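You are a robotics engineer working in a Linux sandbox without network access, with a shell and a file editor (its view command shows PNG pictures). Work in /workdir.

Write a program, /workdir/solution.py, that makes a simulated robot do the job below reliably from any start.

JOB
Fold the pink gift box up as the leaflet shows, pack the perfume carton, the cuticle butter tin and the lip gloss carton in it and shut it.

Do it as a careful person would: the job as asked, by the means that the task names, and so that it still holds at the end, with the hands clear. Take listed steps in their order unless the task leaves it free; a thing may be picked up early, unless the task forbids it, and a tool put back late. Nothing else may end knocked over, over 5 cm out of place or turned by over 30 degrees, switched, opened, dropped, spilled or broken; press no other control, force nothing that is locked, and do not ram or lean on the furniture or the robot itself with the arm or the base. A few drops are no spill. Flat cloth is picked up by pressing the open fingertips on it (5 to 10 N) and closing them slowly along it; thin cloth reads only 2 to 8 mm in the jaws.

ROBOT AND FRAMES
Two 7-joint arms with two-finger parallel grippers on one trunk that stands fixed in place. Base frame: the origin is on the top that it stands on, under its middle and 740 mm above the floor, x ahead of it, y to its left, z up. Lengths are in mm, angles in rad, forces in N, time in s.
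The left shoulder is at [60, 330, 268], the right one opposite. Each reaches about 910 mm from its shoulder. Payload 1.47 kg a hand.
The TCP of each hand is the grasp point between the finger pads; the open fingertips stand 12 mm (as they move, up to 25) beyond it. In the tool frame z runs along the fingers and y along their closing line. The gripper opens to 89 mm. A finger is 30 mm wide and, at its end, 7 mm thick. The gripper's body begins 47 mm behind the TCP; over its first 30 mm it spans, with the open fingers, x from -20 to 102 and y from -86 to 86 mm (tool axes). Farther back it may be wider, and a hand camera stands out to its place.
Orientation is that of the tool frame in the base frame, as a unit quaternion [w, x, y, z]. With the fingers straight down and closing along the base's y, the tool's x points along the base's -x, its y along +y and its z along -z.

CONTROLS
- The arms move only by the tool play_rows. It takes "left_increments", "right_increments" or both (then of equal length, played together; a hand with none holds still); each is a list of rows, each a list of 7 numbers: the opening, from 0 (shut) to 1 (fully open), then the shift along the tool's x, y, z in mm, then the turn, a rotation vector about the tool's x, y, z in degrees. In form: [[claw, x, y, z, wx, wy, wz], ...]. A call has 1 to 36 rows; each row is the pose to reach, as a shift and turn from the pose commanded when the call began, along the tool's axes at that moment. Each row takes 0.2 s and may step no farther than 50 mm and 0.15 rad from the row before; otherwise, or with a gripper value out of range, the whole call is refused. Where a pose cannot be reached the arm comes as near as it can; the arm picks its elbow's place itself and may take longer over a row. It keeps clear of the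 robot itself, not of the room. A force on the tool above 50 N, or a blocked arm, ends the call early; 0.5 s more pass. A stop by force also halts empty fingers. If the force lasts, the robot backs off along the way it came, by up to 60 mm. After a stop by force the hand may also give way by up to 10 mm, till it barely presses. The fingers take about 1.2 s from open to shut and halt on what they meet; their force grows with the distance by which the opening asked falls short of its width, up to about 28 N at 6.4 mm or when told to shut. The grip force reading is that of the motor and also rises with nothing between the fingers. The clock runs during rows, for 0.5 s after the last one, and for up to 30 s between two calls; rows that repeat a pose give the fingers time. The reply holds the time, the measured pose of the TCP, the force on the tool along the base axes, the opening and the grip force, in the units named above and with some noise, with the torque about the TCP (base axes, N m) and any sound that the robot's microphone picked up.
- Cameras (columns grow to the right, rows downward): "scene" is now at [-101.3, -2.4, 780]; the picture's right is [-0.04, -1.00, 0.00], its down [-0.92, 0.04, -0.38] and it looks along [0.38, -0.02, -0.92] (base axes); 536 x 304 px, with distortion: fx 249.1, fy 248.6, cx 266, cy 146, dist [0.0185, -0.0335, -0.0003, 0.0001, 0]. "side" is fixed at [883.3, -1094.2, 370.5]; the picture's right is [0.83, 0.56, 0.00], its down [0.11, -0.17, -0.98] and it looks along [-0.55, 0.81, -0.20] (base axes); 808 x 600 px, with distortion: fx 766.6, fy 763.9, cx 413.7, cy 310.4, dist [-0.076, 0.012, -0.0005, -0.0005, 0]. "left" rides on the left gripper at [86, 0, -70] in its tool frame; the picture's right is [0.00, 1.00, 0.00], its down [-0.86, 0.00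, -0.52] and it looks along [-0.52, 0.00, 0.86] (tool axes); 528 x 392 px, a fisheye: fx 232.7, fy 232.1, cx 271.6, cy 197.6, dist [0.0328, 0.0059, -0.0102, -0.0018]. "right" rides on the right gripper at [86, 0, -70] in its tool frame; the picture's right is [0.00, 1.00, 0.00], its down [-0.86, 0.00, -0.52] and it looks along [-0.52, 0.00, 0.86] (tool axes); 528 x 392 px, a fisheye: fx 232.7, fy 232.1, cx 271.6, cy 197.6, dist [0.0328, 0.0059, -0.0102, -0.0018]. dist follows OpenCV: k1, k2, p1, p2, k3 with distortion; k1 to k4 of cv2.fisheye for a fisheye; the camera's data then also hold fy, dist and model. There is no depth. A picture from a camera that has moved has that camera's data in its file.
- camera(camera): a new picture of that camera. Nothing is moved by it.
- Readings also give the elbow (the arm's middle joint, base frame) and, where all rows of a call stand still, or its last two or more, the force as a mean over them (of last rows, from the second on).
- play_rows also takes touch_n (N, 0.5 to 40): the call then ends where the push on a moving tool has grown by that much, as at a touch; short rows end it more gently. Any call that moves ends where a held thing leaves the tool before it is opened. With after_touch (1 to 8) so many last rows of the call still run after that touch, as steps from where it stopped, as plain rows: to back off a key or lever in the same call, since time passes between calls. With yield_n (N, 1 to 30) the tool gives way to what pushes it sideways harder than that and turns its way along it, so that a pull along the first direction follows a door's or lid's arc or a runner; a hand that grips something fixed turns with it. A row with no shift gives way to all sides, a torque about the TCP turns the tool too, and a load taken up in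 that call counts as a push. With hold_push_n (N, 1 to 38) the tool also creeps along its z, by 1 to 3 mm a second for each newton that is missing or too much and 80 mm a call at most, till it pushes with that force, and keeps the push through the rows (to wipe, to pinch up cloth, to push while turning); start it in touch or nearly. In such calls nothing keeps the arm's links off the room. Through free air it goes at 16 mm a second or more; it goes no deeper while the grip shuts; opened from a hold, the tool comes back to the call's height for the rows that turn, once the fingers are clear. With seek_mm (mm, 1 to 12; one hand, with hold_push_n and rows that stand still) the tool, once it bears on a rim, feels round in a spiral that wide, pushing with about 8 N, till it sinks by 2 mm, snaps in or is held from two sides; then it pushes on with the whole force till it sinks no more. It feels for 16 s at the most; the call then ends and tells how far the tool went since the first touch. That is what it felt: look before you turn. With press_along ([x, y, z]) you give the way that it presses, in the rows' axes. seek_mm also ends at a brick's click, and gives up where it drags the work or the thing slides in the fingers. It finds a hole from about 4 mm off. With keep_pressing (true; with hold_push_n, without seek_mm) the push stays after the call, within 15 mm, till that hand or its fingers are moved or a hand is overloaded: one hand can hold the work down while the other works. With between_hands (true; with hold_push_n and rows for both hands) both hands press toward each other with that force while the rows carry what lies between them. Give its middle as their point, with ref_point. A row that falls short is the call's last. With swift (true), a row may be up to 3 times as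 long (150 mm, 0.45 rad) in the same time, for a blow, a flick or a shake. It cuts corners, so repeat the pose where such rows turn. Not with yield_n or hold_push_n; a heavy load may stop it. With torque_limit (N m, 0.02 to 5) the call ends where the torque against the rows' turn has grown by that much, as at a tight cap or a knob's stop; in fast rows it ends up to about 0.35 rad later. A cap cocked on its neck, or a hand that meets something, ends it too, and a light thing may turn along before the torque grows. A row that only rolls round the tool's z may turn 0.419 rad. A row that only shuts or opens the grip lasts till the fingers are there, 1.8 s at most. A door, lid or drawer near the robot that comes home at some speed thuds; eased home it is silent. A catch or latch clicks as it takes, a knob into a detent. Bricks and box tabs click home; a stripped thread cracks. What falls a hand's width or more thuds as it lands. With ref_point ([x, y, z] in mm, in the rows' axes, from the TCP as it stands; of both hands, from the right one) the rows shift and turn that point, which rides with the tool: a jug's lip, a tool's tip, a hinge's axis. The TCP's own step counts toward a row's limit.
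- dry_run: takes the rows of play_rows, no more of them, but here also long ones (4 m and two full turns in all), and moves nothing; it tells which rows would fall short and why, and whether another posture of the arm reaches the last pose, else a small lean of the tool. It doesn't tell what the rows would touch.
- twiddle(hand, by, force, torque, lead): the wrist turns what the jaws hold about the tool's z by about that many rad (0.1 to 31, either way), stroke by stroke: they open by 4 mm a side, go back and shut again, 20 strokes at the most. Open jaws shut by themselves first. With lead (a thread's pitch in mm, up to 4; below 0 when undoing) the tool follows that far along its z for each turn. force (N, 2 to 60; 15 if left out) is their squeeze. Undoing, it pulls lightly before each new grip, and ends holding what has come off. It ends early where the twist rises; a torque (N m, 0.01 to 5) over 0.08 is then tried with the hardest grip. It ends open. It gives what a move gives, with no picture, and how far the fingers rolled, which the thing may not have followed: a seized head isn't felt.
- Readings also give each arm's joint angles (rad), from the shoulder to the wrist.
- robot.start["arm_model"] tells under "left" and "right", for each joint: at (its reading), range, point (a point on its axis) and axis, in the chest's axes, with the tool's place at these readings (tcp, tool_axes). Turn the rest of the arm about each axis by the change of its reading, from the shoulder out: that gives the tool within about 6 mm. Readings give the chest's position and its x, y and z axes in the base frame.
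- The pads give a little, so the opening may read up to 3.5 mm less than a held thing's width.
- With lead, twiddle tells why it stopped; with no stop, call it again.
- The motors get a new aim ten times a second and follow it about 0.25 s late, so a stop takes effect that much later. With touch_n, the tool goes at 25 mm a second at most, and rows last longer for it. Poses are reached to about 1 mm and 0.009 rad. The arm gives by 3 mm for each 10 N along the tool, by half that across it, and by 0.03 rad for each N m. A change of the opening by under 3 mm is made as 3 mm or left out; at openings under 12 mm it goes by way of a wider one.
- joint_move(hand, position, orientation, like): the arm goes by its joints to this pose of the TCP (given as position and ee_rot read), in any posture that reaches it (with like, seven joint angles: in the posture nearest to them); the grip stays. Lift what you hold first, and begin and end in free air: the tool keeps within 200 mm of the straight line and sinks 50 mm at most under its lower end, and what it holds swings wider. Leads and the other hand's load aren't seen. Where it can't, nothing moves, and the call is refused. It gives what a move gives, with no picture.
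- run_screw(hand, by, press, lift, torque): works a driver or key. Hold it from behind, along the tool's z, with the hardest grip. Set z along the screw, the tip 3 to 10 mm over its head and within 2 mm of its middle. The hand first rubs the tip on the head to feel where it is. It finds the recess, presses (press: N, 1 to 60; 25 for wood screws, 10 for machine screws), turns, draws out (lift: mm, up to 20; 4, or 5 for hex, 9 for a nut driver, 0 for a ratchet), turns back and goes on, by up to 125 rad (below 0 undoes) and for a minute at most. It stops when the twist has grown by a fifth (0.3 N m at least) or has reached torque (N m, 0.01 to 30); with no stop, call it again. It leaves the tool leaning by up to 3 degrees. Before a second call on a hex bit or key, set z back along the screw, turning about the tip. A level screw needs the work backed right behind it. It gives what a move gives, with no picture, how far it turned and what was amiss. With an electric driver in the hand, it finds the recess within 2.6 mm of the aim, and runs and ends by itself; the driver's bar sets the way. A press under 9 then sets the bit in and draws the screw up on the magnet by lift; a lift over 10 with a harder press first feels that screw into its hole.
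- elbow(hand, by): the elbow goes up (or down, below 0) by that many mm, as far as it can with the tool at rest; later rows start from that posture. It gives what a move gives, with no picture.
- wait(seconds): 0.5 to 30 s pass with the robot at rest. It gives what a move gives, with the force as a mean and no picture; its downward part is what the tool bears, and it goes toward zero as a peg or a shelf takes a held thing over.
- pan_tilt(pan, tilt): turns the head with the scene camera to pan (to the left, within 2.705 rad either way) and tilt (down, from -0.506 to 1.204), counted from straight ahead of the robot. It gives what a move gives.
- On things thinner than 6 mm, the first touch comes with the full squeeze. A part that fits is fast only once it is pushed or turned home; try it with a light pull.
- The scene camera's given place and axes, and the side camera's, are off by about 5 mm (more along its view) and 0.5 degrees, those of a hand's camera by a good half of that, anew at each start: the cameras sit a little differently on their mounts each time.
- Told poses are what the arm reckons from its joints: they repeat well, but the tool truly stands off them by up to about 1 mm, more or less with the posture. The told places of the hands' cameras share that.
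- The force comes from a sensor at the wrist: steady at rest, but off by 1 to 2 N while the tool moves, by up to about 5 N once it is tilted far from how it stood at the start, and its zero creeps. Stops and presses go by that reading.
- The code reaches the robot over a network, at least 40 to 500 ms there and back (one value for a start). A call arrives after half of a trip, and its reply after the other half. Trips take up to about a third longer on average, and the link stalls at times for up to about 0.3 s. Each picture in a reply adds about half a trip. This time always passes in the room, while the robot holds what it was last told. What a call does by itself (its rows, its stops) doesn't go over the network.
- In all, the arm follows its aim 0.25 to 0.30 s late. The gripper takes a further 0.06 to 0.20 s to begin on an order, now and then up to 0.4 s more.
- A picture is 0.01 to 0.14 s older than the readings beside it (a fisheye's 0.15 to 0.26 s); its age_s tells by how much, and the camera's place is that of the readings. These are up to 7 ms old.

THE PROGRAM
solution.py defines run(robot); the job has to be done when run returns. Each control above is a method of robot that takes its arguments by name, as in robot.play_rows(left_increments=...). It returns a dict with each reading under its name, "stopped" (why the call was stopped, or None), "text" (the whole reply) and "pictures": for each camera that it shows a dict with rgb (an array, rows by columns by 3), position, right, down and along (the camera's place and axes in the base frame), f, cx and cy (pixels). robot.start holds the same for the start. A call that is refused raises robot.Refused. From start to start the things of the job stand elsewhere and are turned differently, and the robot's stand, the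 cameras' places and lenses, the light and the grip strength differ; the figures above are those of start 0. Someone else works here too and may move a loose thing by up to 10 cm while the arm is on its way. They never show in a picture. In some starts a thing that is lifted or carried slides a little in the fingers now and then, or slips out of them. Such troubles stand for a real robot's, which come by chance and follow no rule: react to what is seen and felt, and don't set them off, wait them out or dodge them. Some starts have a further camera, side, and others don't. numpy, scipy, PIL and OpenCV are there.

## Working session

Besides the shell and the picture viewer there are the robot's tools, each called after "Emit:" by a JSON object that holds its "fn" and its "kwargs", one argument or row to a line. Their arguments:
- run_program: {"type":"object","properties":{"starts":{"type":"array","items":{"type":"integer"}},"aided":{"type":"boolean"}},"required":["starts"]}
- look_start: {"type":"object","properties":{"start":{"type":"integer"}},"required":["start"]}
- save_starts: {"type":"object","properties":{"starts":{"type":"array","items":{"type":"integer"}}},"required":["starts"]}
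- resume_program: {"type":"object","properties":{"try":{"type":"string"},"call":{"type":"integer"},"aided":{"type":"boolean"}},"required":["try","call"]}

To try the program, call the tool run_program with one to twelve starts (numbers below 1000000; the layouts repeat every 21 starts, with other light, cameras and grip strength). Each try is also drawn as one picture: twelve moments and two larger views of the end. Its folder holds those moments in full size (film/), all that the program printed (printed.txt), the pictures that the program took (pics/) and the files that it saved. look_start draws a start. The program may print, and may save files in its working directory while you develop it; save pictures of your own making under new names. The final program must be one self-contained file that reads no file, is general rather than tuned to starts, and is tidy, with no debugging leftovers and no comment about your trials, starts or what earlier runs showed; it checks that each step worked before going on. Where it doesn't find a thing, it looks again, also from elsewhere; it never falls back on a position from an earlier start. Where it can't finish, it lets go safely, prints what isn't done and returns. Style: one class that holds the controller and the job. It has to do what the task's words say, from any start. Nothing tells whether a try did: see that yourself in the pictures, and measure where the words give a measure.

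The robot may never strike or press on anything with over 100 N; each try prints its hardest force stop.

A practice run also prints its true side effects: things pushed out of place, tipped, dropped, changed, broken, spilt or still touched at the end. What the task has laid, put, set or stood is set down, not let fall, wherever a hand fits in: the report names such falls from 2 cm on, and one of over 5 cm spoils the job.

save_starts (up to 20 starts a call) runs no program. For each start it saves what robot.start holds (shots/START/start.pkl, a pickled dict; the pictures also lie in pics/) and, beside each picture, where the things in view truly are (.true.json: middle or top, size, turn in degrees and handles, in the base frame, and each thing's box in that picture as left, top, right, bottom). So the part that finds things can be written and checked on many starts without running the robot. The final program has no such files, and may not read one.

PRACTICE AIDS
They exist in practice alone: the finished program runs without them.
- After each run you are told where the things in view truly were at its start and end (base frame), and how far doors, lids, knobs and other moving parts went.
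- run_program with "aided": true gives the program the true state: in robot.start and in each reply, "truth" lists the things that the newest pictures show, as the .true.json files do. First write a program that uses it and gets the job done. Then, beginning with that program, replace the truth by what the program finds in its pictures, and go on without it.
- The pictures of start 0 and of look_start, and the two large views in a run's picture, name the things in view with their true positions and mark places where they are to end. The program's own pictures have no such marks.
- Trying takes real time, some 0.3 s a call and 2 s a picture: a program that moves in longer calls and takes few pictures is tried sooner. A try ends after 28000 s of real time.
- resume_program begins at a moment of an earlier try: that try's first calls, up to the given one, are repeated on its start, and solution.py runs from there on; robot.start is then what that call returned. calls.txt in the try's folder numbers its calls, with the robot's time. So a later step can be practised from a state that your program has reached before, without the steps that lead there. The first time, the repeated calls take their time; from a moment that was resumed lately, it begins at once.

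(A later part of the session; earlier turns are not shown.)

```bash
cd /workdir && cat src/a_base.py src/a_bb_vision.py src/a_c_class.py
```

```text
"""Folds the pink gift box, packs the three presents and shuts the lid.

Box frame: u runs along the floor's long side, v from the front wall to the lid, z up. Lengths are in mm and
angles in degrees. Every step is a set of hand poses in that frame; a planner picks the hands and the place on
the table where the step can be done, and the box is looked at before and after it.
"""
import contextlib
import functools
import itertools
import re
from collections import namedtuple

import cv2
import numpy as np
from scipy.linalg import block_diag
from scipy.ndimage import map_coordinates
from scipy.spatial.transform import Rotation

Pose = namedtuple('Pose', 'p R o')  # TCP position, tool axes, opening
Solid = namedtuple('Solid', 'thickness points outs plates')
Fit = namedtuple('Fit', 'state mounts covariance share count')  # share: how much of the outline in sight was found

X, Y, Z = np.eye(3)
HANDS = ('left', 'right')
CAMERAS = (*HANDS, 'scene')
OTHER = {'left': 'right', 'right': 'left'}
SHOULDER = {'left': np.array([60., 330, 268]), 'right': np.array([60., -330, 268])}
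UPPER_ARM, FOREARM, WRIST_BACK, WRIST_ASIDE = 297.7, 351.2, 247., 76.
OPEN = 88.7
CARD = 3.
LEAFLET = (420., 152., 265.)  # width, depth and height of the leaning board
TRAY = (240., 130.)
EDGE_NOISE, MODEL_NOISE = 1.3, 1.2  # how far a seen edge may be off, in pixels, and a reckoned one, in mm

# The presents: length, width, height, and the way into the box. Each station of that way has the present's u and v,
# its height over the floor, its tilt toward the box's middle and its twist.
Present = namedtuple('Present', 'length width height way')
PRESENTS = {
    'perfume carton': Present(70, 36, 18, ((-24, 2, 80, 8, 0), (-26, 4, 14, 12, 0), (-30, 6, 3, 14, 0), (-52, 10, 2, 15, 0))),
    'cuticle butter tin': Present(47, 47, 17, ((17, 6, 80, 3, 0), (18, 14, 14, 3, 0), (18, 16, 3, 3, 0), (3, 24, 2, 0, 0))),
    'lip gloss carton': Present(95, 20, 17, ((20, -2, 80, 4, 35), (20, -2, 27, 4, 35), (38, 0, 27, 10, 0), (54, 0, 24, 14, 0),
                                             (54, 1, 3, 14, 0), (55, 5.5, 2, 14, 0))),
}

# Spots where open fingertips press on the flat blank to drag it, and to twist it (on small panels, which turn
# easily), and the share of the fingertips' way and turn that the blank follows.
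DRAG_SPOTS = np.array([(0, 0, 0), (0, 85, 0), (0, 160, 0)], float)
TWIST_SPOTS = np.array([(u, v, 0) for u in (114, -114) for v in (130, 42, -42)], float)
DRAG_SHARE, TWIST_SHARE = .65, .55

# Places (x, y, yaw) of the box that the planner tries, and the cost from which it takes them all to be equally bad.
STEPS, LATTICE, CEILING = np.array([20., 20, 15]), (36, 51), 12.
PLACES = np.indices((*LATTICE, 24)).reshape(3, -1).T * STEPS + [-60, -500, 0]

# Balls (x, y, z, radius) round the camera post, and round the room that an arm takes up over its own foot.
POST = np.array([(0, 0, 25, 52), (60, 0, 100, 32), (0, 0, 100, 40), (-85, 0, 100, 40)]
                + [(15 - .23 * z, 0, z, 30) for z in range(160, 800, 55)], float)
COLUMN = {hand: np.array([(*SHOULDER[hand][:2], z, 62 if z < 200 else 100) for z in range(30, 600, 70)])
          for hand in HANDS}


def _panels():
    """Panels of the blank, parents first: name -> (parent, point on the crease, way out from it, outline)."""
    def span(u, v0, v1):
        return [(-u, v0), (u, v0), (u, v1), (-u, v1)]
    panels = {
        'floor': (None, (0, 0), (0, 0), span(93.3, -54, 54)),
        'front': ('floor', (0, -54), (0, -1), span(90, -117, -54)),
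        'back': ('floor', (0, 54), (0, 1), span(90, 54, 117)),
        'lid': ('back', (0, 117), (0, 1), span(82, 117, 221.4)),
        'tuck': ('lid', (0, 221.4), (0, 1), span(82, 221.4, 278)),
    }
    ear = [(90, 57), (139, 57), (139, 98), (120, 113), (90, 113)]
    sides = {
        'front ear': ('front', 90, [(u, -v) for u, v in ear]),
        'back ear': ('back', 90, ear),
        'outer': ('floor', 93.3, [(93.3, -54), (156.3, -54), (156.3, 54), (93.3, 54)]),
        'top': ('outer', 156.3, [(156.3, -51), (163.3, -51), (163.3, 51), (156.3, 51)]),
        'inner': ('top', 163.3, [(163.3, -51), (225, -48), (225, 48), (163.3, 51)]),
        'wing': ('lid', 82, [(82, 120), (103, 128), (124, 148), (139, 175), (139, 198), (82, 217)]),
    }
    for side in (1, -1):
        for name, (parent, crease, outline) in sides.items():
            parent = (parent, side) if parent in sides else parent
            panels[name, side] = (parent, (side * crease, 0), (side, 0), [(side * u, v) for u, v in outline])
    return panels


PANELS = _panels()
CREASES = list(PANELS)[1:]


class Failed(Exception):
    """The job cannot go on."""


class Blocked(Exception):
    """A move did not get where it was meant to."""


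def unit(v):
    v = np.asarray(v, float)
    return v / np.maximum(np.linalg.norm(v, axis=-1, keepdims=True), 1e-9)


def dot(a, b):
    return np.sum(a * b, axis=-1)


def wrap(angle):
    return (angle + 180) % 360 - 180


def heading(v):
    return np.degrees(np.arctan2(v[..., 1], v[..., 0]))


def cos(angle):
    return np.cos(np.radians(angle))


def sin(angle):
    return np.sin(np.radians(angle))


def turn(axis, angle):
    """Matrix that turns about an axis, for one angle or for many."""
    skew, angle = np.cross(np.eye(3), unit(axis)), np.asarray(angle)[..., None, None]
    return np.eye(3) + sin(angle) * skew + (1 - cos(angle)) * skew @ skew


def shortfall(value, wanted, scale):
    """Cost that grows as a clearance falls below what is wanted."""
    return (np.maximum(wanted - value, 0) / scale) ** 2


def risk(gap, wanted):
    """Cost of a gap: slight where it is ample, and steep below what is wanted."""
    return shortfall(gap, wanted, wanted / 2) + shortfall(gap, 3 * wanted, 3 * wanted)


def aim(camera, lean=(0, 0)):
    """Axes of a tool that points down with its camera toward `camera`, its rear end leaning toward u and v."""
    z = -unit([np.tan(np.radians(lean[0])), np.tan(np.radians(lean[1])), 1])
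    x = np.array([camera[0], camera[1], 0.])
    x = unit(x - z * (x @ z))
    return np.column_stack([x, np.cross(z, x), z])


def reach(opening):
    """How far the fingertips stand beyond the TCP."""
    return np.sqrt(55 ** 2 - (opening / 2 - 8.9) ** 2) - 29.7


def tip_at(point, R, opening=0., x=0., y=0.):
    """Pose that brings the spot (x, y) of the fingertips' plane to `point`."""
    return Pose(np.asarray(point, float) - R @ [x, y, reach(opening)], R, opening)


def shifted(pose, by):
    return pose._replace(p=pose.p + by)


def placed(pose, place):
    """A pose of the box frame in the base frame, for one place (x, y, yaw) of the box or for many."""
    place = np.asarray(place, float)
    B = turn(Z, place[..., 2])
    return Pose(B @ pose.p + place * [1, 1, 0], B @ pose.R, pose.o)


def spread(points, place):
    """Points of the box frame in the base frame, for one place of the box or for many."""
    place = np.asarray(place, float)
    return points @ np.swapaxes(turn(Z, place[..., 2]), -1, -2) + (place * [1, 1, 0])[..., None, :]


def slid(places, spot, shift, twist):
    """Places of the box after it has been shifted, and twisted about one of its spots."""
    twisted = places + Z * twist
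    return twisted + shift + (spread(spot[None], places) - spread(spot[None], twisted))[..., 0, :]


def panel_frames(folds):
    """Turn and shift that take each panel from the flat blank to its place at these crease angles."""
    frames = {None: (np.eye(3), np.zeros(3))}
    for name, (parent, crease, out, _) in PANELS.items():
        R, t = frames[parent]
        angle = folds.get(name, 0)
        if angle:
            hinge, fold = np.array([*crease, CARD / 2]), turn(np.cross([*out, 0], Z), angle)
            R, t = R @ fold, t + R @ (hinge - fold @ hinge)
        frames[name] = (R, t)
    return frames


def box_points(folds):
    """Corners, edge middles and middles of all panels."""
    points = []
    for name, (R, t) in panel_frames(folds).items():
        if name:
            corners = np.array([(u, v, CARD / 2) for u, v in PANELS[name][3]])
            points.append(np.vstack([corners, (corners + np.roll(corners, 1, 0)) / 2, corners.mean(0)]) @ R.T + t)
    points = np.vstack(points)
    return points[np.unique(np.round(points / 18), axis=0, return_index=True)[1]]


def ramp(value, low, high):
    return np.clip((value - low) / (high - low), 0, 1)


def blur(image, width):
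    return cv2.GaussianBlur(image, (0, 0), width)


def colours(rgb):
    """Maps that are about 1 where a picture shows a thing's colour, and about 0 round it.

    Tints are measured from those of the wood and of the grey things in the same picture, whatever the light.
    """
    r, g, b = np.moveaxis(np.log(blur(rgb.astype(np.float32), .7) + 4), -1, 0)
    pink, yellow = .92 * r - 1.3 * g + .38 * b, .38 * r + .54 * g - .92 * b
    bright = g > min(3.7, np.median(g))
    wooden = bright & (yellow > np.percentile(yellow[bright], 82))
    pink, light = pink - np.median(pink[wooden]), g - np.median(g[wooden])
    yellow = yellow - np.percentile(yellow[bright & (abs(pink) < .07)], 8)
    lit, plain = ramp(light, -1.9, -1.5), ramp(abs(pink), .16, .08)
    maps = {
        'lit': lit,
        'pink': pink / .25 * lit,
        'wood': ramp(yellow + 2.5 * np.minimum(pink, 0), .08, .2) * plain * lit,
        'grey': 1 - yellow / .25,
        'perfume carton': np.minimum(light - yellow + .7, 1.2) * plain,
        'cuticle butter tin': -pink / .6 * lit,
        'lip gloss carton': np.minimum(-yellow / .35, pink / .4) * lit,
    }
    return {name: image.astype(np.float32) for name, image in maps.items()}


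def project(view, points):
    """Pixels at which a camera sees points of the base frame. Those out of its sight come to lie off the picture."""
    x, y, z = np.moveaxis((points - view['position']) @ view['axes'], -1, 0)
    aside, k = np.hypot(x, y) + 1e-9, view['dist']
    angle = np.arctan2(aside, z)
    if view['model'] == 'fisheye':
        radius = angle * np.polyval([k[3], k[2], k[1], k[0], 1], angle ** 2)
    else:
        radius = np.tan(np.minimum(angle, 1))
        radius = radius * np.polyval([k[4], k[1], k[0], 1], radius ** 2)
    pixels = np.stack([view['cx'] + view['f'] * radius * x / aside, view['cy'] + view['fy'] * radius * y / aside], -1)
    return np.where((angle < (1.04 if view['model'] == 'fisheye' else .92))[..., None], pixels, -9)


def sample(image, pixels):
    """Values of an image at a table of pixels; zero off the picture."""
    return cv2.remap(image, pixels.astype(np.float32), None, cv2.INTER_LINEAR)


def rectangle(length, width, corner=0.):
    """Outline of a rectangle with round corners."""
    return [(np.sign(cos(quarter)) * (length / 2 - corner) + corner * cos(quarter + by),
             np.sign(sin(quarter)) * (width / 2 - corner) + corner * sin(quarter + by))
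            for quarter in (45, 135, 225, 315) for by in ((-45, -22.5, 0, 22.5, 45) if corner else (0,))]


def grid(xs, ys, z=0.):
    return np.array([(x, y, z) for x in xs for y in ys], float)


def solid(outlines, thickness, spacing):
    """Plates with these outlines: points along their rims, the way out at each, and the plate that each is on."""
    rims = []
    for plate, outline in enumerate(outlines):
        corners = np.c_[outline, np.full(len(outline), thickness / 2)]
        for start, end in zip(corners, np.roll(corners, -1, 0)):
            out = unit(np.cross(end - start, Z))
            count = round(np.linalg.norm(end - start) / spacing)
            rims += [(start + (end - start) * (k + .5) / count, out * np.sign(out @ (start - corners.mean(0))), plate)
                     for k in range(count)]
    return Solid(thickness, *map(np.array, zip(*rims)))


def rim(shape, frames):
    R, t = frames
    return np.einsum('nij,nj->ni', R[shape.plates], shape.points) + t[shape.plates]


def covers(shape, frames, eye, rays):
    """Which rays from `eye` meet a shape."""
    met = np.zeros(len(rays), bool)
    for plate, (R, t) in enumerate(zip(*frames)):
        start, ways = (eye - t) @ R, rays @ R + 1e-9
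        far = (shape.thickness / 2 - start[2]) / ways[:, 2]
        own = shape.plates == plate
        beyond = (start + ways * far[:, None]) @ shape.outs[own].T - dot(shape.points[own], shape.outs[own])
        met |= (far > 0) & (beyond.max(1) < .5)
    return met


def contour(shape, frames, eye):
    """The outline of a shape's faces as seen from `eye`: which rim points are on it, where, and the way across it."""
    R, middle = frames[0][shape.plates], rim(shape, frames)
    out, up, rays = np.einsum('nij,nj->ni', R, shape.outs), R[:, :, 2], unit(middle - eye)
    facing = dot(rays, up)
    below = (facing > 0) != (dot(rays, out) < 0) * (shape.thickness > CARD)
    points = middle + up * np.where(below, -.5, .5)[:, None] * shape.thickness
    across = unit(np.cross(rays, np.cross(up, out)))
    across *= np.sign(dot(across, out))[:, None]
    on = abs(facing) > .12
    for far in (3, 8):
        on &= ~covers(shape, frames, eye, points + far * across - eye)
    return on, points[on], across[on]


def hidden(eye, points, balls):
    """Which points lie behind one of the balls."""
    rays, centres = points - eye, balls[:, :3] - eye
    along = unit(rays) @ centres.T
    return ((dot(centres, centres) - along ** 2 < balls[:, 3] ** 2) & (along > 0)
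            & (along < np.linalg.norm(rays, axis=1)[:, None])).any(1)


def in_sight(view, points):
    """Which points are in a camera's picture and not behind the robot."""
    column, row = project(view, points).T
    aside = abs(column - view['cx'])
    last = view['cy'] * 2 - 12 if view['name'] == 'scene' else np.where(aside > 175, 320, 222)
    return (row > 10) & (row < last) & (aside < view['cx'] - 20) & ~hidden(view['position'], points, view['balls'])


def find_edges(view, colour, points, across, span):
    """By how many pixels the edge of a colour lies out across an expected outline, and how clear it is."""
    steps, rows = np.arange(-span - 8, span + 9), np.arange(len(points))
    pixel = np.linalg.norm(points - view['position'], axis=1)[:, None, None] / view['f']
    pixels = project(view, points[:, None] + across[:, None] * pixel * steps[:, None])
    values, lit = (sample(view['maps'][name], pixels) for name in (colour, 'lit'))

    def mean(profile, first, last):
        return np.mean([profile[:, 8 + k:9 + k + 2 * span] for k in range(first, last + 1)], 0)
    within, without = mean(values, -4, -2), mean(values, 2, 4)
    slope = np.minimum(mean(values, -2, -1), 1.2) - mean(values, 1, 2)
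    clear = np.minimum(np.minimum(within, 1) - without, 1) * (mean(lit, 4, 8) > .8) * (mean(lit, -7, -3) > .8)
    best = (clear + .5 * slope - .25 * (steps[8:-8] / span) ** 2).argmax(1)
    share = (mean(values, -2, 2) - mean(values, 3, 4)) / np.maximum(mean(values, -4, -3) - mean(values, 3, 4), .2)
    return steps[best + 8] + np.clip(5 * share[rows, best] - 2.5, -1.5, 1.5), ramp(clear[rows, best], .25, .5)


def max_rectangle(scores):
    """Sum, first and last row and first and last column of the block of a table of scores that has the highest sum."""
    total = cv2.integral(scores.astype(np.float32))
    first, last = 0, scores.shape[1]
    for axis in (0, 1, 0, 1, 0, 1):
        across, line = (first, last), (total.T if axis else total)[:, [first, last]] @ [-1, 1]
        last = int((line - np.minimum.accumulate(line)).argmax())
        first = int(line[:last + 1].argmin())
    return line[last] - line[first], *across, first, last


def search(views, marks, centre, distance, yaws, cell):
    """Place within `distance` of `centre` at which a thing's marks agree best with the pictures, and how well.

    Each set of marks has points of the thing, a function that scores a picture's colours from -1 to 1, and a weight.
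    """
    cells = int(distance / cell)
    margin = int(max(np.linalg.norm(points[:, :2], axis=1).max() for points, *_ in marks) / cell) + 2
    line = np.arange(-cells - margin, cells + margin + 1) * cell
    plane = np.stack(np.meshgrid(line + centre[0], line + centre[1], 0., indexing='ij'), -1)[:, :, 0]
    totals = np.zeros((len(yaws), 2 * cells + 1, 2 * cells + 1), np.float32)
    for points, score, weight in marks:
        levels = np.round(points[:, 2] / cell) * cell
        images = [score(view['maps']) for view in views]
        for level in np.unique(levels):
            chosen = points[levels == level]
            seen = np.array([sample(image, project(view, plane + Z * chosen[:, 2].mean())) for view, image in zip(views, images)])
            mean = seen.sum(0) / np.maximum(np.minimum(2 * abs(seen), 1).sum(0), 1) * weight / len(points)
            for total, yaw in zip(totals, yaws):
                for i, j in np.round(spread(chosen, (0, 0, yaw))[:, :2] / cell).astype(int) + margin:
                    total += mean[i:i + 2 * cells + 1, j:j + 2 * cells + 1]
    k, i, j = np.unravel_index(totals.argmax(), totals.shape)
    return np.array([centre[0] + (i - cells) * cell, centre[1] + (j - cells) * cell, yaws[k]], float), totals.max()


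def box_frames(state):
    """Turns and shifts of all panels, for a state made of the box's place and its crease angles."""
    frames = panel_frames(dict(zip(CREASES, state[3:])))
    return (turn(Z, state[2]) @ np.array([frames[name][0] for name in PANELS]),
            spread(np.array([frames[name][1] for name in PANELS]), state[:3]))


def lying(height=0., slope=0.):
    """Function that gives the frame of a single plate for its place."""
    return lambda place: ((turn(Z, place[2]) @ turn(X, slope))[None], np.array([[place[0], place[1], height]]))


BLANK = solid([outline for *_, outline in PANELS.values()], CARD, 9)


class Packer:
    def __init__(self, robot):
        self.robot = robot
        self.reading = robot.start
        self.goal = {hand: self.measured(hand) for hand in HANDS}
        self.busy = set()  # hands that hold something
        self.folds = dict.fromkeys(PANELS, 0.)
        self.place = self.table = self.leaflet = self.tray = None
        self.presents = {}  # name -> x, y, height of the top, yaw
        self.packing_sides = (1, -1)
        self.doubts = {}  # crease -> by how much its angle may be off until the next look
        self.mounts = np.zeros(6 * len(CAMERAS))  # shift and turn of each camera on its mount
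        self.mount_doubt = np.diag(np.repeat([3, .4, 3, .4, 6, .6], 3) ** 2)
        self.lenses = {}  # each hand's camera in the frame of its tool
        for hand in HANDS:
            view, tool = self.view(hand, robot.start['pictures'][hand]), self.goal[hand]
            self.lenses[hand] = {**view, 'position': (view['told'] - tool.p) @ tool.R, 'axes': tool.R.T @ view['axes']}
```

```bash
cd /workdir && cat src/b_move.py src/c_plan.py
```

```text
    # ---- Moving the hands

    def measured(self, hand):
        w, x, y, z = self.reading[hand + '_ee_rot']
        return Pose(np.array(self.reading[hand + '_position']), Rotation.from_quat([x, y, z, w]).as_matrix(),
                    min(self.reading[hand + '_opening'], OPEN))

    def force(self, hand):
        return np.array(self.reading[hand + '_wrist_force'])

    def call(self, control, **arguments):
        try:
            reply = getattr(self.robot, control)(**arguments)
        except self.robot.Refused as refusal:
            raise Blocked(str(refusal))
        if 'left_position' in reply:
            self.reading = reply
        return reply

    def wait(self, seconds):
        self.call('wait', seconds=seconds)

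    def move(self, hand, *poses, step=40., rest=0, carrying=False, **options):
        """Go through poses of the base frame. Returns why the move stopped early, or None."""
        rows, last = [], self.goal[hand]
        for pose in poses:
            swing = Rotation.from_matrix(last.R.T @ pose.R).as_rotvec()
            count = int(np.ceil(max(np.linalg.norm(pose.p - last.p) / step, np.linalg.norm(swing) / .13, 1e-3)))
            rows += [Pose(last.p + (pose.p - last.p) * part, last.R @ Rotation.from_rotvec(swing * part).as_matrix(),
                          pose.o) for part in np.arange(1, count + 1) / count]
            last = pose
        rows += [last] * rest
        while rows:
            stopped, done = self.play(hand, rows[:36], options)
            if stopped and (carrying or 'held thing' not in stopped):
                return stopped
            rows = rows[done:]
            if stopped and rows:
                return self.move(hand, *rows, step=step, **options)
        return None

    def play(self, hand, rows, options):
        """Play one call's rows and keep track of the pose that the arm is then commanded to."""
        start = self.goal[hand]
        increments = [[row.o / OPEN, *start.R.T @ (row.p - start.p),
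                       *np.degrees(Rotation.from_matrix(start.R.T @ row.R).as_rotvec())] for row in rows]
        reply = self.call('play_rows', **{hand + '_increments': np.array(increments).tolist()}, **options)
        stopped, now = reply['stopped'], self.measured(hand)
        short = 'out of reach' in reply['text']
        touched = bool(stopped) and 'as much as was asked' in stopped
        row = re.match(r'stopped in row (\d+)', stopped or '')
        if touched and row and 'hold_push_n' not in options:
            before, after = ([start] + rows)[int(row[1]) - 1:int(row[1]) + 1]
            way = unit(after.p - before.p)
            self.goal[hand] = after._replace(p=before.p + way * ((now.p - before.p) @ way))
        elif stopped or short:
            self.goal[hand] = now._replace(o=rows[int(row[1]) - 1].o if row else rows[-1].o)
        else:
            self.goal[hand] = rows[-1]._replace(p=now.p) if 'hold_push_n' in options else rows[-1]
        if short or stopped and not touched and 'held thing' not in stopped:
            raise Blocked(stopped or f'the {hand} hand fell short')
        return stopped, int(row[1]) if row else len(rows)

    def settle(self, hand):
        """In free air the commanded pose is taken to be the measured one, so that small errors do not add up."""
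        self.goal[hand] = self.measured(hand)._replace(o=self.goal[hand].o)

    def grip(self, hand, opening):
        self.move(hand, self.goal[hand]._replace(o=opening), rest=1)

    def follow(self, hand, poses, **options):
        """Go through poses of the box frame."""
        return self.move(hand, *(placed(pose, self.place) for pose in poses), **options)

    def touch(self, hand, way, force=2.5):
        """Move slowly by `way` until the hand touches something."""
        if not self.move(hand, shifted(self.goal[hand], way), step=1.5, touch_n=force):
            raise Blocked(f'the {hand} hand found nothing to touch')

    def give(self, hand):
        """Matrix that turns a force on the tool into the distance by which the arm gives."""
        out = unit((self.goal[hand].p - SHOULDER[hand]) * [1, 1, 0])
        axes = np.column_stack([out, np.cross(Z, out), Z])
        return axes @ np.linalg.inv([[1.9, 0, -1], [0, 1.9, 0], [-1, 0, 2.8]]) @ axes.T

    def load(self, hand, wanted, zero):
        """Press on what the hand touches until the force on it is `wanted` more than `zero`."""
        for _ in range(3):
            missing = wanted + zero - self.force(hand)
            if np.linalg.norm(missing) < 2:
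                break
            self.move(hand, shifted(self.goal[hand], -.85 * self.give(hand) @ missing), step=4, rest=1)

    def press(self, hand, force):
        """Come down on what is under the fingertips and keep pressing on it."""
        self.touch(hand, -Z * 18)
        way = unit(-self.give(hand) @ Z)
        self.busy.add(hand)
        self.move(hand, self.goal[hand], rest=10, hold_push_n=float(force * -way[2]), keep_pressing=True,
                  press_along=(self.goal[hand].R.T @ way).tolist())

    def withdraw(self, hand, distance=75.):
        """Draw the hand back along its fingers."""
        pose = self.goal[hand]
        self.move(hand, shifted(pose, -pose.R[:, 2] * distance), rest=1)
        self.settle(hand)
        self.busy.discard(hand)

    def travel(self, hand, pose, then=()):
        """Go through free air to a pose of the base frame.

        The other hand, if it is free, first makes room for that way and for the poses that follow.
        """
        other = OTHER[hand]
        if other not in self.busy:
            needed = self.route(hand, pose)[0] + list(then)
            balls = self.posture(hand, self.stack(needed))[0]
            if self.gap(balls, self.posture(other, self.measured(other))[0]).min() < 75:
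                self.stand_aside(other, needed)
        self.fly(hand, *self.route(hand, pose, self.measured(other)))

    def fly(self, hand, route, cost):
        self.note('plan', 'route', hand, float(cost))
        if cost > 25:
            raise Blocked(f'there is no free way for the {hand} hand')
        self.move(hand, *route, step=45, rest=1)
        self.settle(hand)
        if np.linalg.norm(self.goal[hand].p - route[-1].p) > .7:
            self.move(hand, route[-1], rest=1)
            self.settle(hand)

    # ---- Planning

    @staticmethod
    def posture(hand, pose):
        """Balls (x, y, z, radius) round an arm with its elbow up, the wrist's roll, and how strained it is."""
        p, R, shoulder = pose.p, pose.R, SHOULDER[hand]
        along = R[..., 2]
        hub = p - along * WRIST_BACK
        level = unit(np.cross(along, np.cross(Z, hub - shoulder)))
        aside = level
        for _ in range(8):
            wrist = hub - aside * WRIST_ASIDE
            distance = np.linalg.norm(wrist - shoulder, axis=-1, keepdims=True)
            line = (wrist - shoulder) / distance
            left = unit(np.cross(Z, line))
            ahead = np.clip((distance ** 2 + UPPER_ARM ** 2 - FOREARM ** 2) / (2 * distance), -UPPER_ARM, UPPER_ARM)
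            elbow = shoulder + line * ahead + np.cross(line, left) * np.sqrt(UPPER_ARM ** 2 - ahead ** 2)
            fore = unit(wrist - elbow)
            bend = fore - along * dot(fore, along)[..., None]
            aside = unit(aside + unit(bend + .12 * level) * np.sign(dot(bend, level) + .12)[..., None])
        pivot, upper = np.cross(aside, along), unit(elbow - shoulder)
        roll = np.degrees(np.arctan2(dot(np.cross(aside, R[..., 0]), -along), dot(aside, R[..., 0])))
        distance = distance[..., 0]
        strain = (shortfall(-distance, -600, 25) + shortfall(distance, 190, 20) + shortfall(-abs(roll), -140, 12)
                  + shortfall(dot(pivot, left), .6, .25) + shortfall(dot(bend, level), .3, .25)
                  + shortfall(np.linalg.norm((wrist - shoulder)[..., :2], axis=-1), 150, 25)
                  + shortfall(-abs(heading(line)), -135, 15))
        half = pose.o / 2
        tool = [(0, s * y, z, r) for s in (1, -1) for y, z, r in
                ((half + 4, 10, 16), (half + 6, -16, 19), (28 + .7 * half, -52, 25), (17, -82, 38), (17, -125, 40))]
        tool = np.array(tool + [(-42, 0, -101, 26), (92, 0, -82, 26), (55, 0, -125, 18),
                                (0, 0, -170, 44), (0, 0, -212, 45), (0, 0, -250, 45)], float)
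        links = [(wrist, 46), ((wrist + hub) / 2, 44), (wrist + 60 * pivot, 42), (wrist - 70 * fore + 55 * pivot, 40)]
        links += [(elbow + fore * d, 48) for d in (80, 145, 210, 280)]
        links += [(elbow, 65), (elbow - 70 * left, 58), (elbow - 60 * left + 70 * fore, 52)]
        links += [(shoulder + upper * d, 55) for d in (110, 175, 240)]
        links += [(shoulder - 70 * left, 50), (shoulder - 60 * left + 80 * upper, 46)]
        links += [(0 * p + shoulder - Z * d, 58) for d in (0, 70, 140, 210)]
        centres = np.concatenate([p[..., None, :] + tool[:, :3] @ np.swapaxes(R, -1, -2),
                                  np.stack([centre for centre, _ in links], -2)], -2)
        radii = np.r_[tool[:, 3], [radius for _, radius in links]]
        return np.concatenate([centres, np.broadcast_to(radii[:, None], centres.shape[:-1] + (1,))], -1), roll, strain

    @staticmethod
    def gap(a, b):
        """Least distance between two sets of balls."""
        ca, cb = a[..., :3], b[..., :3]
        squared = dot(ca, ca)[..., None] + dot(cb, cb)[..., None, :] - 2 * ca @ np.swapaxes(cb, -1, -2)
        return (np.sqrt(np.maximum(squared, 0)) - a[..., 3:] - b[..., None, :, 3]).min((-1, -2))

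    @staticmethod
    def local(points, place):
        """Points of the base frame in the frame of a thing at (x, y, yaw)."""
        return (points - [place[0], place[1], 0]) @ turn(Z, place[2])

    def margins(self, points):
        """How far points are from the table's front edge, and from its other edges, where walls may stand."""
        place, (length, depth) = self.table
        q = self.local(points, place)
        return q[..., 1] + depth / 2, np.minimum(length / 2 - abs(q[..., 0]), depth / 2 - q[..., 1])

    def off_leaflet(self, points):
        width, depth, height = LEAFLET
        q = self.local(points, self.leaflet)
        slope = unit([0, depth, height])
        up = np.clip(q @ slope, 0, np.hypot(depth, height))
        nearest = np.clip(q[..., :1], -width / 2, width / 2) * X + up[..., None] * slope
        under = (q @ np.cross(X, slope) < 0) & (q[..., 1] < depth + 60)
        return np.where(under, abs(q[..., 0]) - width / 2, np.linalg.norm(q - nearest, axis=-1))

    def off_tray(self, points):
        beyond = abs(self.local(points, self.tray)) - [TRAY[0] / 2, TRAY[1] / 2, 24]
        return np.linalg.norm(np.maximum(beyond, 0), axis=-1) + np.minimum(beyond[..., :2].max(-1), 0) * (
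            beyond[..., 2] < 0)

    def arm_cost(self, hand, pose, tray=True):
        """Cost of the strain on an arm and of its nearness to the room, and the balls round it."""
        balls, _, strain = self.posture(hand, pose)
        centres, radii = balls[..., :-4, :3], balls[..., :-4, 3]
        cost = (strain + risk((self.margins(centres)[1] - radii).min(-1) + 15, 25)
                + risk((self.off_leaflet(centres) - radii)[..., :-3].min(-1), 30)
                + risk(self.gap(balls[..., :-4, :], POST), 25)
                + risk(self.gap(balls[..., :16, :], balls[..., -7:, :]), 25)
                + risk(self.gap(balls[..., :20, :], COLUMN[OTHER[hand]]), 30) + shortfall(pose.p[..., 0], 120, 110))
        if tray and self.tray is not None:
            cost = cost + shortfall((self.off_tray(centres) - radii).min(-1), 15, 8)
        return cost, balls

    def box_cost(self, points, places):
        """Cost of having the box, with these points, at these places."""
        world, feet = spread(points, places), grid((-75, 75), (-40, 40))
        standing = world[..., points[:, 2] > 8, :]
        cost = (shortfall(np.minimum(*self.margins(spread(feet, places))).min(-1), 22, 8)
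                + shortfall(self.margins(world)[1].min(-1), 15, 10)
                + shortfall(self.off_leaflet(world).min(-1), 25, 12))
        if self.tray is not None:
            cost = cost + shortfall(self.off_tray(world).min(-1), 22, 10)
        if standing.size:
            balls = np.concatenate([standing, 0 * standing[..., :1]], -1)
            cost = cost + shortfall(self.gap(balls, np.vstack([POST[:7], COLUMN['left'][:3], COLUMN['right'][:3]])), 15, 15)
        return cost

    @staticmethod
    def stack(poses):
        return Pose(np.array([pose.p for pose in poses]), np.array([pose.R for pose in poses]),
                    max(pose.o for pose in poses))

    def route(self, hand, target, other=None):
        """The safest of some ways that rise, swing round the arm's own axis and come down, and its cost.

        `other` is the pose of the other hand, if that counts as being in the way.
        """
        start, shoulder = self.goal[hand], SHOULDER[hand]
        ends = []
        for pose in (start, target):
            axis = np.cross(-Z, pose.R[:, 2])
            tilt = unit(axis) * np.arctan2(np.linalg.norm(axis), -pose.R[2, 2])
            bearing = heading(pose.p - shoulder)
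            roll = wrap(heading(Rotation.from_rotvec(-tilt).apply(pose.R[:, 0])) - bearing)
            ends.append(np.array([np.linalg.norm((pose.p - shoulder)[:2]), bearing, roll, *tilt]))
        joint = np.degrees(self.reading[hand + '_joint angles'][6]) * (1 if hand == 'left' else -1)
        ends[0][2] += 360 * round((joint - ends[0][2]) / 360)
        ends[1][2] += 360 * round((self.posture(hand, target)[1] - ends[1][2]) / 360)
        card = None if self.place is None else spread(box_points(self.folds), self.place)
        other = other and self.posture(OTHER[hand], other)[0]
        best = (None, np.inf)
        for height, radius in itertools.product((0, 140, 220, 290, 360), (None, 220, 300, 420)):
            low, high = max(start.p[2], height), max(target.p[2], height)
            swing = []
            for part in np.linspace(0, 1, 11):
                out, bearing, roll, *tilt = ends[0] + (ends[1] - ends[0]) * part
                out += (radius - out) * min(1, 4 * part, 4 - 4 * part) if radius else 0
                swing.append(Pose(shoulder * [1, 1, 0] + [out * cos(bearing), out * sin(bearing), low + (high - low) * part],
                                  Rotation.from_rotvec(tilt).as_matrix() @ aim((cos(bearing + roll), sin(bearing + roll))),
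                                  target.o if part or hand in self.busy else start.o))
            way = [start, swing[0]._replace(p=(start.p + swing[0].p) / 2), *swing,
                   target._replace(p=(target.p + swing[-1].p) / 2), target]
            cost, balls = self.arm_cost(hand, self.stack(way))
            cost[3:-3] += shortfall((balls[3:-3, :16, 2] - balls[3:-3, :16, 3]).min(-1), 45, 10)
            if card is not None:
                cost[3:-3] += shortfall(self.gap(balls[3:-3], np.c_[card, np.full(len(card), 10)]), 25, 10)
            if other is not None:
                cost = cost + risk(self.gap(balls, other) - 20, 25)
            cost = np.maximum(cost - np.maximum(*(cost[k] * np.linspace(1 + k, -k, len(cost)) for k in (0, -1))), 0)
            cost = cost.max() + cost.mean() + height / 4000 + .05 * bool(radius)
            if cost < best[1]:
                best = (way[1:], cost)
        return best

    def stand_aside(self, hand, poses, shun=None):
        """Park a hand where it is clear of the room, of the other arm at these poses and of a spot to `shun`."""
        other = self.posture(OTHER[hand], self.stack(poses))[0].reshape(-1, 4)
        spots = [Pose(SHOULDER[hand] * [1, 1, 0] + [out * cos(bearing), out * sin(bearing), z],
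                      aim((cos(bearing), sin(bearing))), self.goal[hand].o)
                 for bearing in range(-105, 106, 15) for out in (280, 350, 420) for z in (290, 360)]
        cost, balls = self.arm_cost(hand, self.stack(spots))
        cost = cost + shortfall(self.gap(balls, other), 90, 40)
        cost = cost + np.linalg.norm(self.stack(spots).p - self.goal[hand].p, axis=-1) / 2000
        if shun is not None:
            cost = cost + shortfall(np.linalg.norm(self.stack(spots).p - shun, axis=-1), 250, 100)
        routes = [(*self.route(hand, spots[k], self.measured(OTHER[hand])), cost[k]) for k in np.argsort(cost)[:4]]
        self.fly(hand, *min(routes, key=lambda route: route[1] + route[2])[:2])

    def rate(self, ways, shapes, places, limit=np.inf):
        """Cost of a step with the box at each of these places, up to a limit, and the way and hand that work best.

        A way has the poses of the hand that works and of the one that holds (or None), in the box frame. `shapes`
        are crease angles that the box goes through.
        """
        base = self.box_cost(np.vstack([box_points({**self.folds, **shape}) for shape in ({}, *shapes)]), places)
        options = list(itertools.product(ways, HANDS))
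        costs, choices = np.full(len(places), float(limit)), np.zeros(len(places), int)
        for number, (way, hand) in enumerate(options):
            cost, work = base + way.get('extra', {}).get(hand, 0), way['work']
            jobs = [(OTHER[hand], way['hold'])] if way.get('hold') else []
            jobs += [(hand, work[k]) for k in sorted(set(np.linspace(0, len(work) - 1, 6).round().astype(int)))]
            low = [pose.p + pose.R[:, 2] * 20 for _, pose in jobs if pose.p[2] < 45]
            if low:
                cost += shortfall(np.minimum(*self.margins(spread(np.array(low), places))).min(-1), 15, 8)
            alive, worst, holder = np.arange(len(places)), np.zeros(len(places)), None
            for mover, pose in jobs:
                live = (cost + worst)[alive] < costs[alive]
                alive, holder = alive[live], None if holder is None else holder[live]
                extra, balls = self.arm_cost(mover, placed(pose, places[alive]))
                if mover != hand:
                    holder = balls
                    cost[alive] += extra
                    continue
                if holder is not None:
                    extra += risk(np.minimum(self.gap(balls[:, 13:], holder), self.gap(balls, holder[:, 13:])) - 20, 20)
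                worst[alive] = np.maximum(worst[alive], extra)
            alive = alive[(cost + worst)[alive] < costs[alive]]
            costs[alive], choices[alive] = (cost + worst)[alive], number
        return costs, [options[number] for number in choices]

    def stroke_cost(self, hand, poses):
        wound = abs(np.diff(self.posture(hand, poses)[1])).max() > 150
        return self.arm_cost(hand, poses)[0].max() + 50 * wound

    def carry_plan(self, ways, shapes, limit):
        """The move that takes the box by its front wall to where a step costs least, if that is under the limit."""
        near, points, best = np.arange(-24, 25, 8), box_points(self.folds), None
        places = np.vstack([PLACES[(np.minimum(*self.margins(PLACES * [1, 1, 0])) > 60) & (PLACES[:, 0] > 50)],
                            *(self.place + grid(near, near, yaw) for yaw in (-8, 0, 8))])
        changes = np.c_[places[:, :2] - self.place[:2], wrap(places[:, 2] - self.place[2])]
        costs = (self.rate(ways, shapes, places, min(limit, 8))[0] + np.linalg.norm(changes[:, :2], axis=1) / 600
                 + abs(changes[:, 2]) / 200)
        limit = min(limit, 8)
        holds = [tip_at((u, -54, 34), aim(camera), 34.) for u in (-45, 45) for camera in (X, -X)]
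        parts = np.linspace(0, 1, 11)[:, None]
        bows = np.array([(0, 0, 0)] + [(size * cos(a), size * sin(a), 0) for size in (50, 110) for a in range(0, 360, 60)])
        for cost, change in ((costs[k], changes[k]) for k in np.argsort(costs)[:150] if costs[k] < limit):
            paths = self.place + change * parts + bows[:, None] * np.sin(np.pi * parts)
            danger = self.box_cost(points, paths)
            danger = np.maximum(danger - np.maximum(danger[:, :1], danger[:, -1:]), 0).max(1) + np.linalg.norm(bows, axis=1) / 500
            for k, hand, hold in itertools.product(np.argsort(danger)[:3], HANDS, holds):
                if cost + danger[k] < limit:
                    total = cost + danger[k] + self.stroke_cost(hand, placed(hold, paths[k]))
                    if total < limit:
                        limit, best = total, functools.partial(self.carry, hand, hold, paths[k])
        return best

    def slide_plan(self, ways, shapes):
        """Work out what a step costs from anywhere if the flat blank is first dragged and twisted stroke by stroke.

        Returns a function that gives the next stroke, if the cost from there on is under a limit.
        """
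        def read(table, places):
            table = table.reshape(*LATTICE, -1)
            at = (places - PLACES[0]) / STEPS
            return map_coordinates(np.dstack([table, table[..., :1]]), [at[..., 0], at[..., 1], at[..., 2] % table.shape[2]],
                                   order=1, cval=CEILING)

        def efforts(places, spots, shift, twist, danger):
            stops = np.array([slid(places, spots[0], shift * part, twist * part) for part in (0, 1 / 3, 2 / 3, 1)])
            hold = [read(table, spread(spots, stops[[0, -1]])).max(0).min(-1) for table in holds]
            return stops[-1], .15 + danger(stops[1:]).max(0) * .6 + np.minimum(*hold) / 2
        points, floor, holds, visited = box_points(self.folds), PLACES[PLACES[:, 2] == 0], [], []
        for hand in HANDS:
            outward = turn(Z, heading(floor - SHOULDER[hand]) + np.array([[-50], [0], [50]])) @ aim(X)
            cost = self.arm_cost(hand, Pose(floor + 0 * outward[..., 0] + Z * 15, outward, OPEN))[0].mean(0)
            holds.append(np.minimum(cost + shortfall(np.minimum(*self.margins(floor)), 65, 15), CEILING))
        dangers = np.minimum(self.box_cost(points, PLACES), CEILING)
        ahead, free = self.rate(ways, shapes, PLACES, 5)[0], dangers < CEILING
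        ahead[ahead == 5] = CEILING
        strokes = [(DRAG_SPOTS, size * np.array([cos(a), sin(a), 0]), 0)
                   for size in (20, 55, 100) for a in np.arange(0, 360, 45 if size < 30 else 22.5)]
        strokes += [(spot[None], np.zeros(3), twist) for spot in TWIST_SPOTS for twist in (-45, -30, -15, 15, 30, 45)]
        links = [efforts(PLACES[free], *stroke, functools.partial(read, dangers)) for stroke in strokes]
        for ends, cost in links * 7:
            ahead[free] = np.minimum(ahead[free], cost + read(ahead, ends))
        strokes += [(DRAG_SPOTS, shift, 0) for shift in grid(*[np.arange(-35, 36, 10)] * 2)]
        strokes += [(spot[None], np.zeros(3), twist) for spot in TWIST_SPOTS for twist in (-37, -22, -8, 8, 22, 37)]

        def next_stroke(limit):
            visited.append(self.place)
            ends, costs = map(np.array, zip(*(efforts(self.place, *stroke, functools.partial(self.box_cost, points))
                                              for stroke in strokes)))
            costs += np.minimum(read(ahead, ends), self.rate(ways, shapes, ends, CEILING)[0])
            for place in visited:
                costs += .4 * np.exp(-np.sum((ends - place)[:, :2] ** 2, 1) / 500 - wrap(ends[:, 2] - place[2]) ** 2 / 60)
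            self.note('plan', 'slide', float(costs.min()), self.place)
            return functools.partial(self.drag, *strokes[costs.argmin()]) if costs.min() < limit else None
        return next_stroke
```

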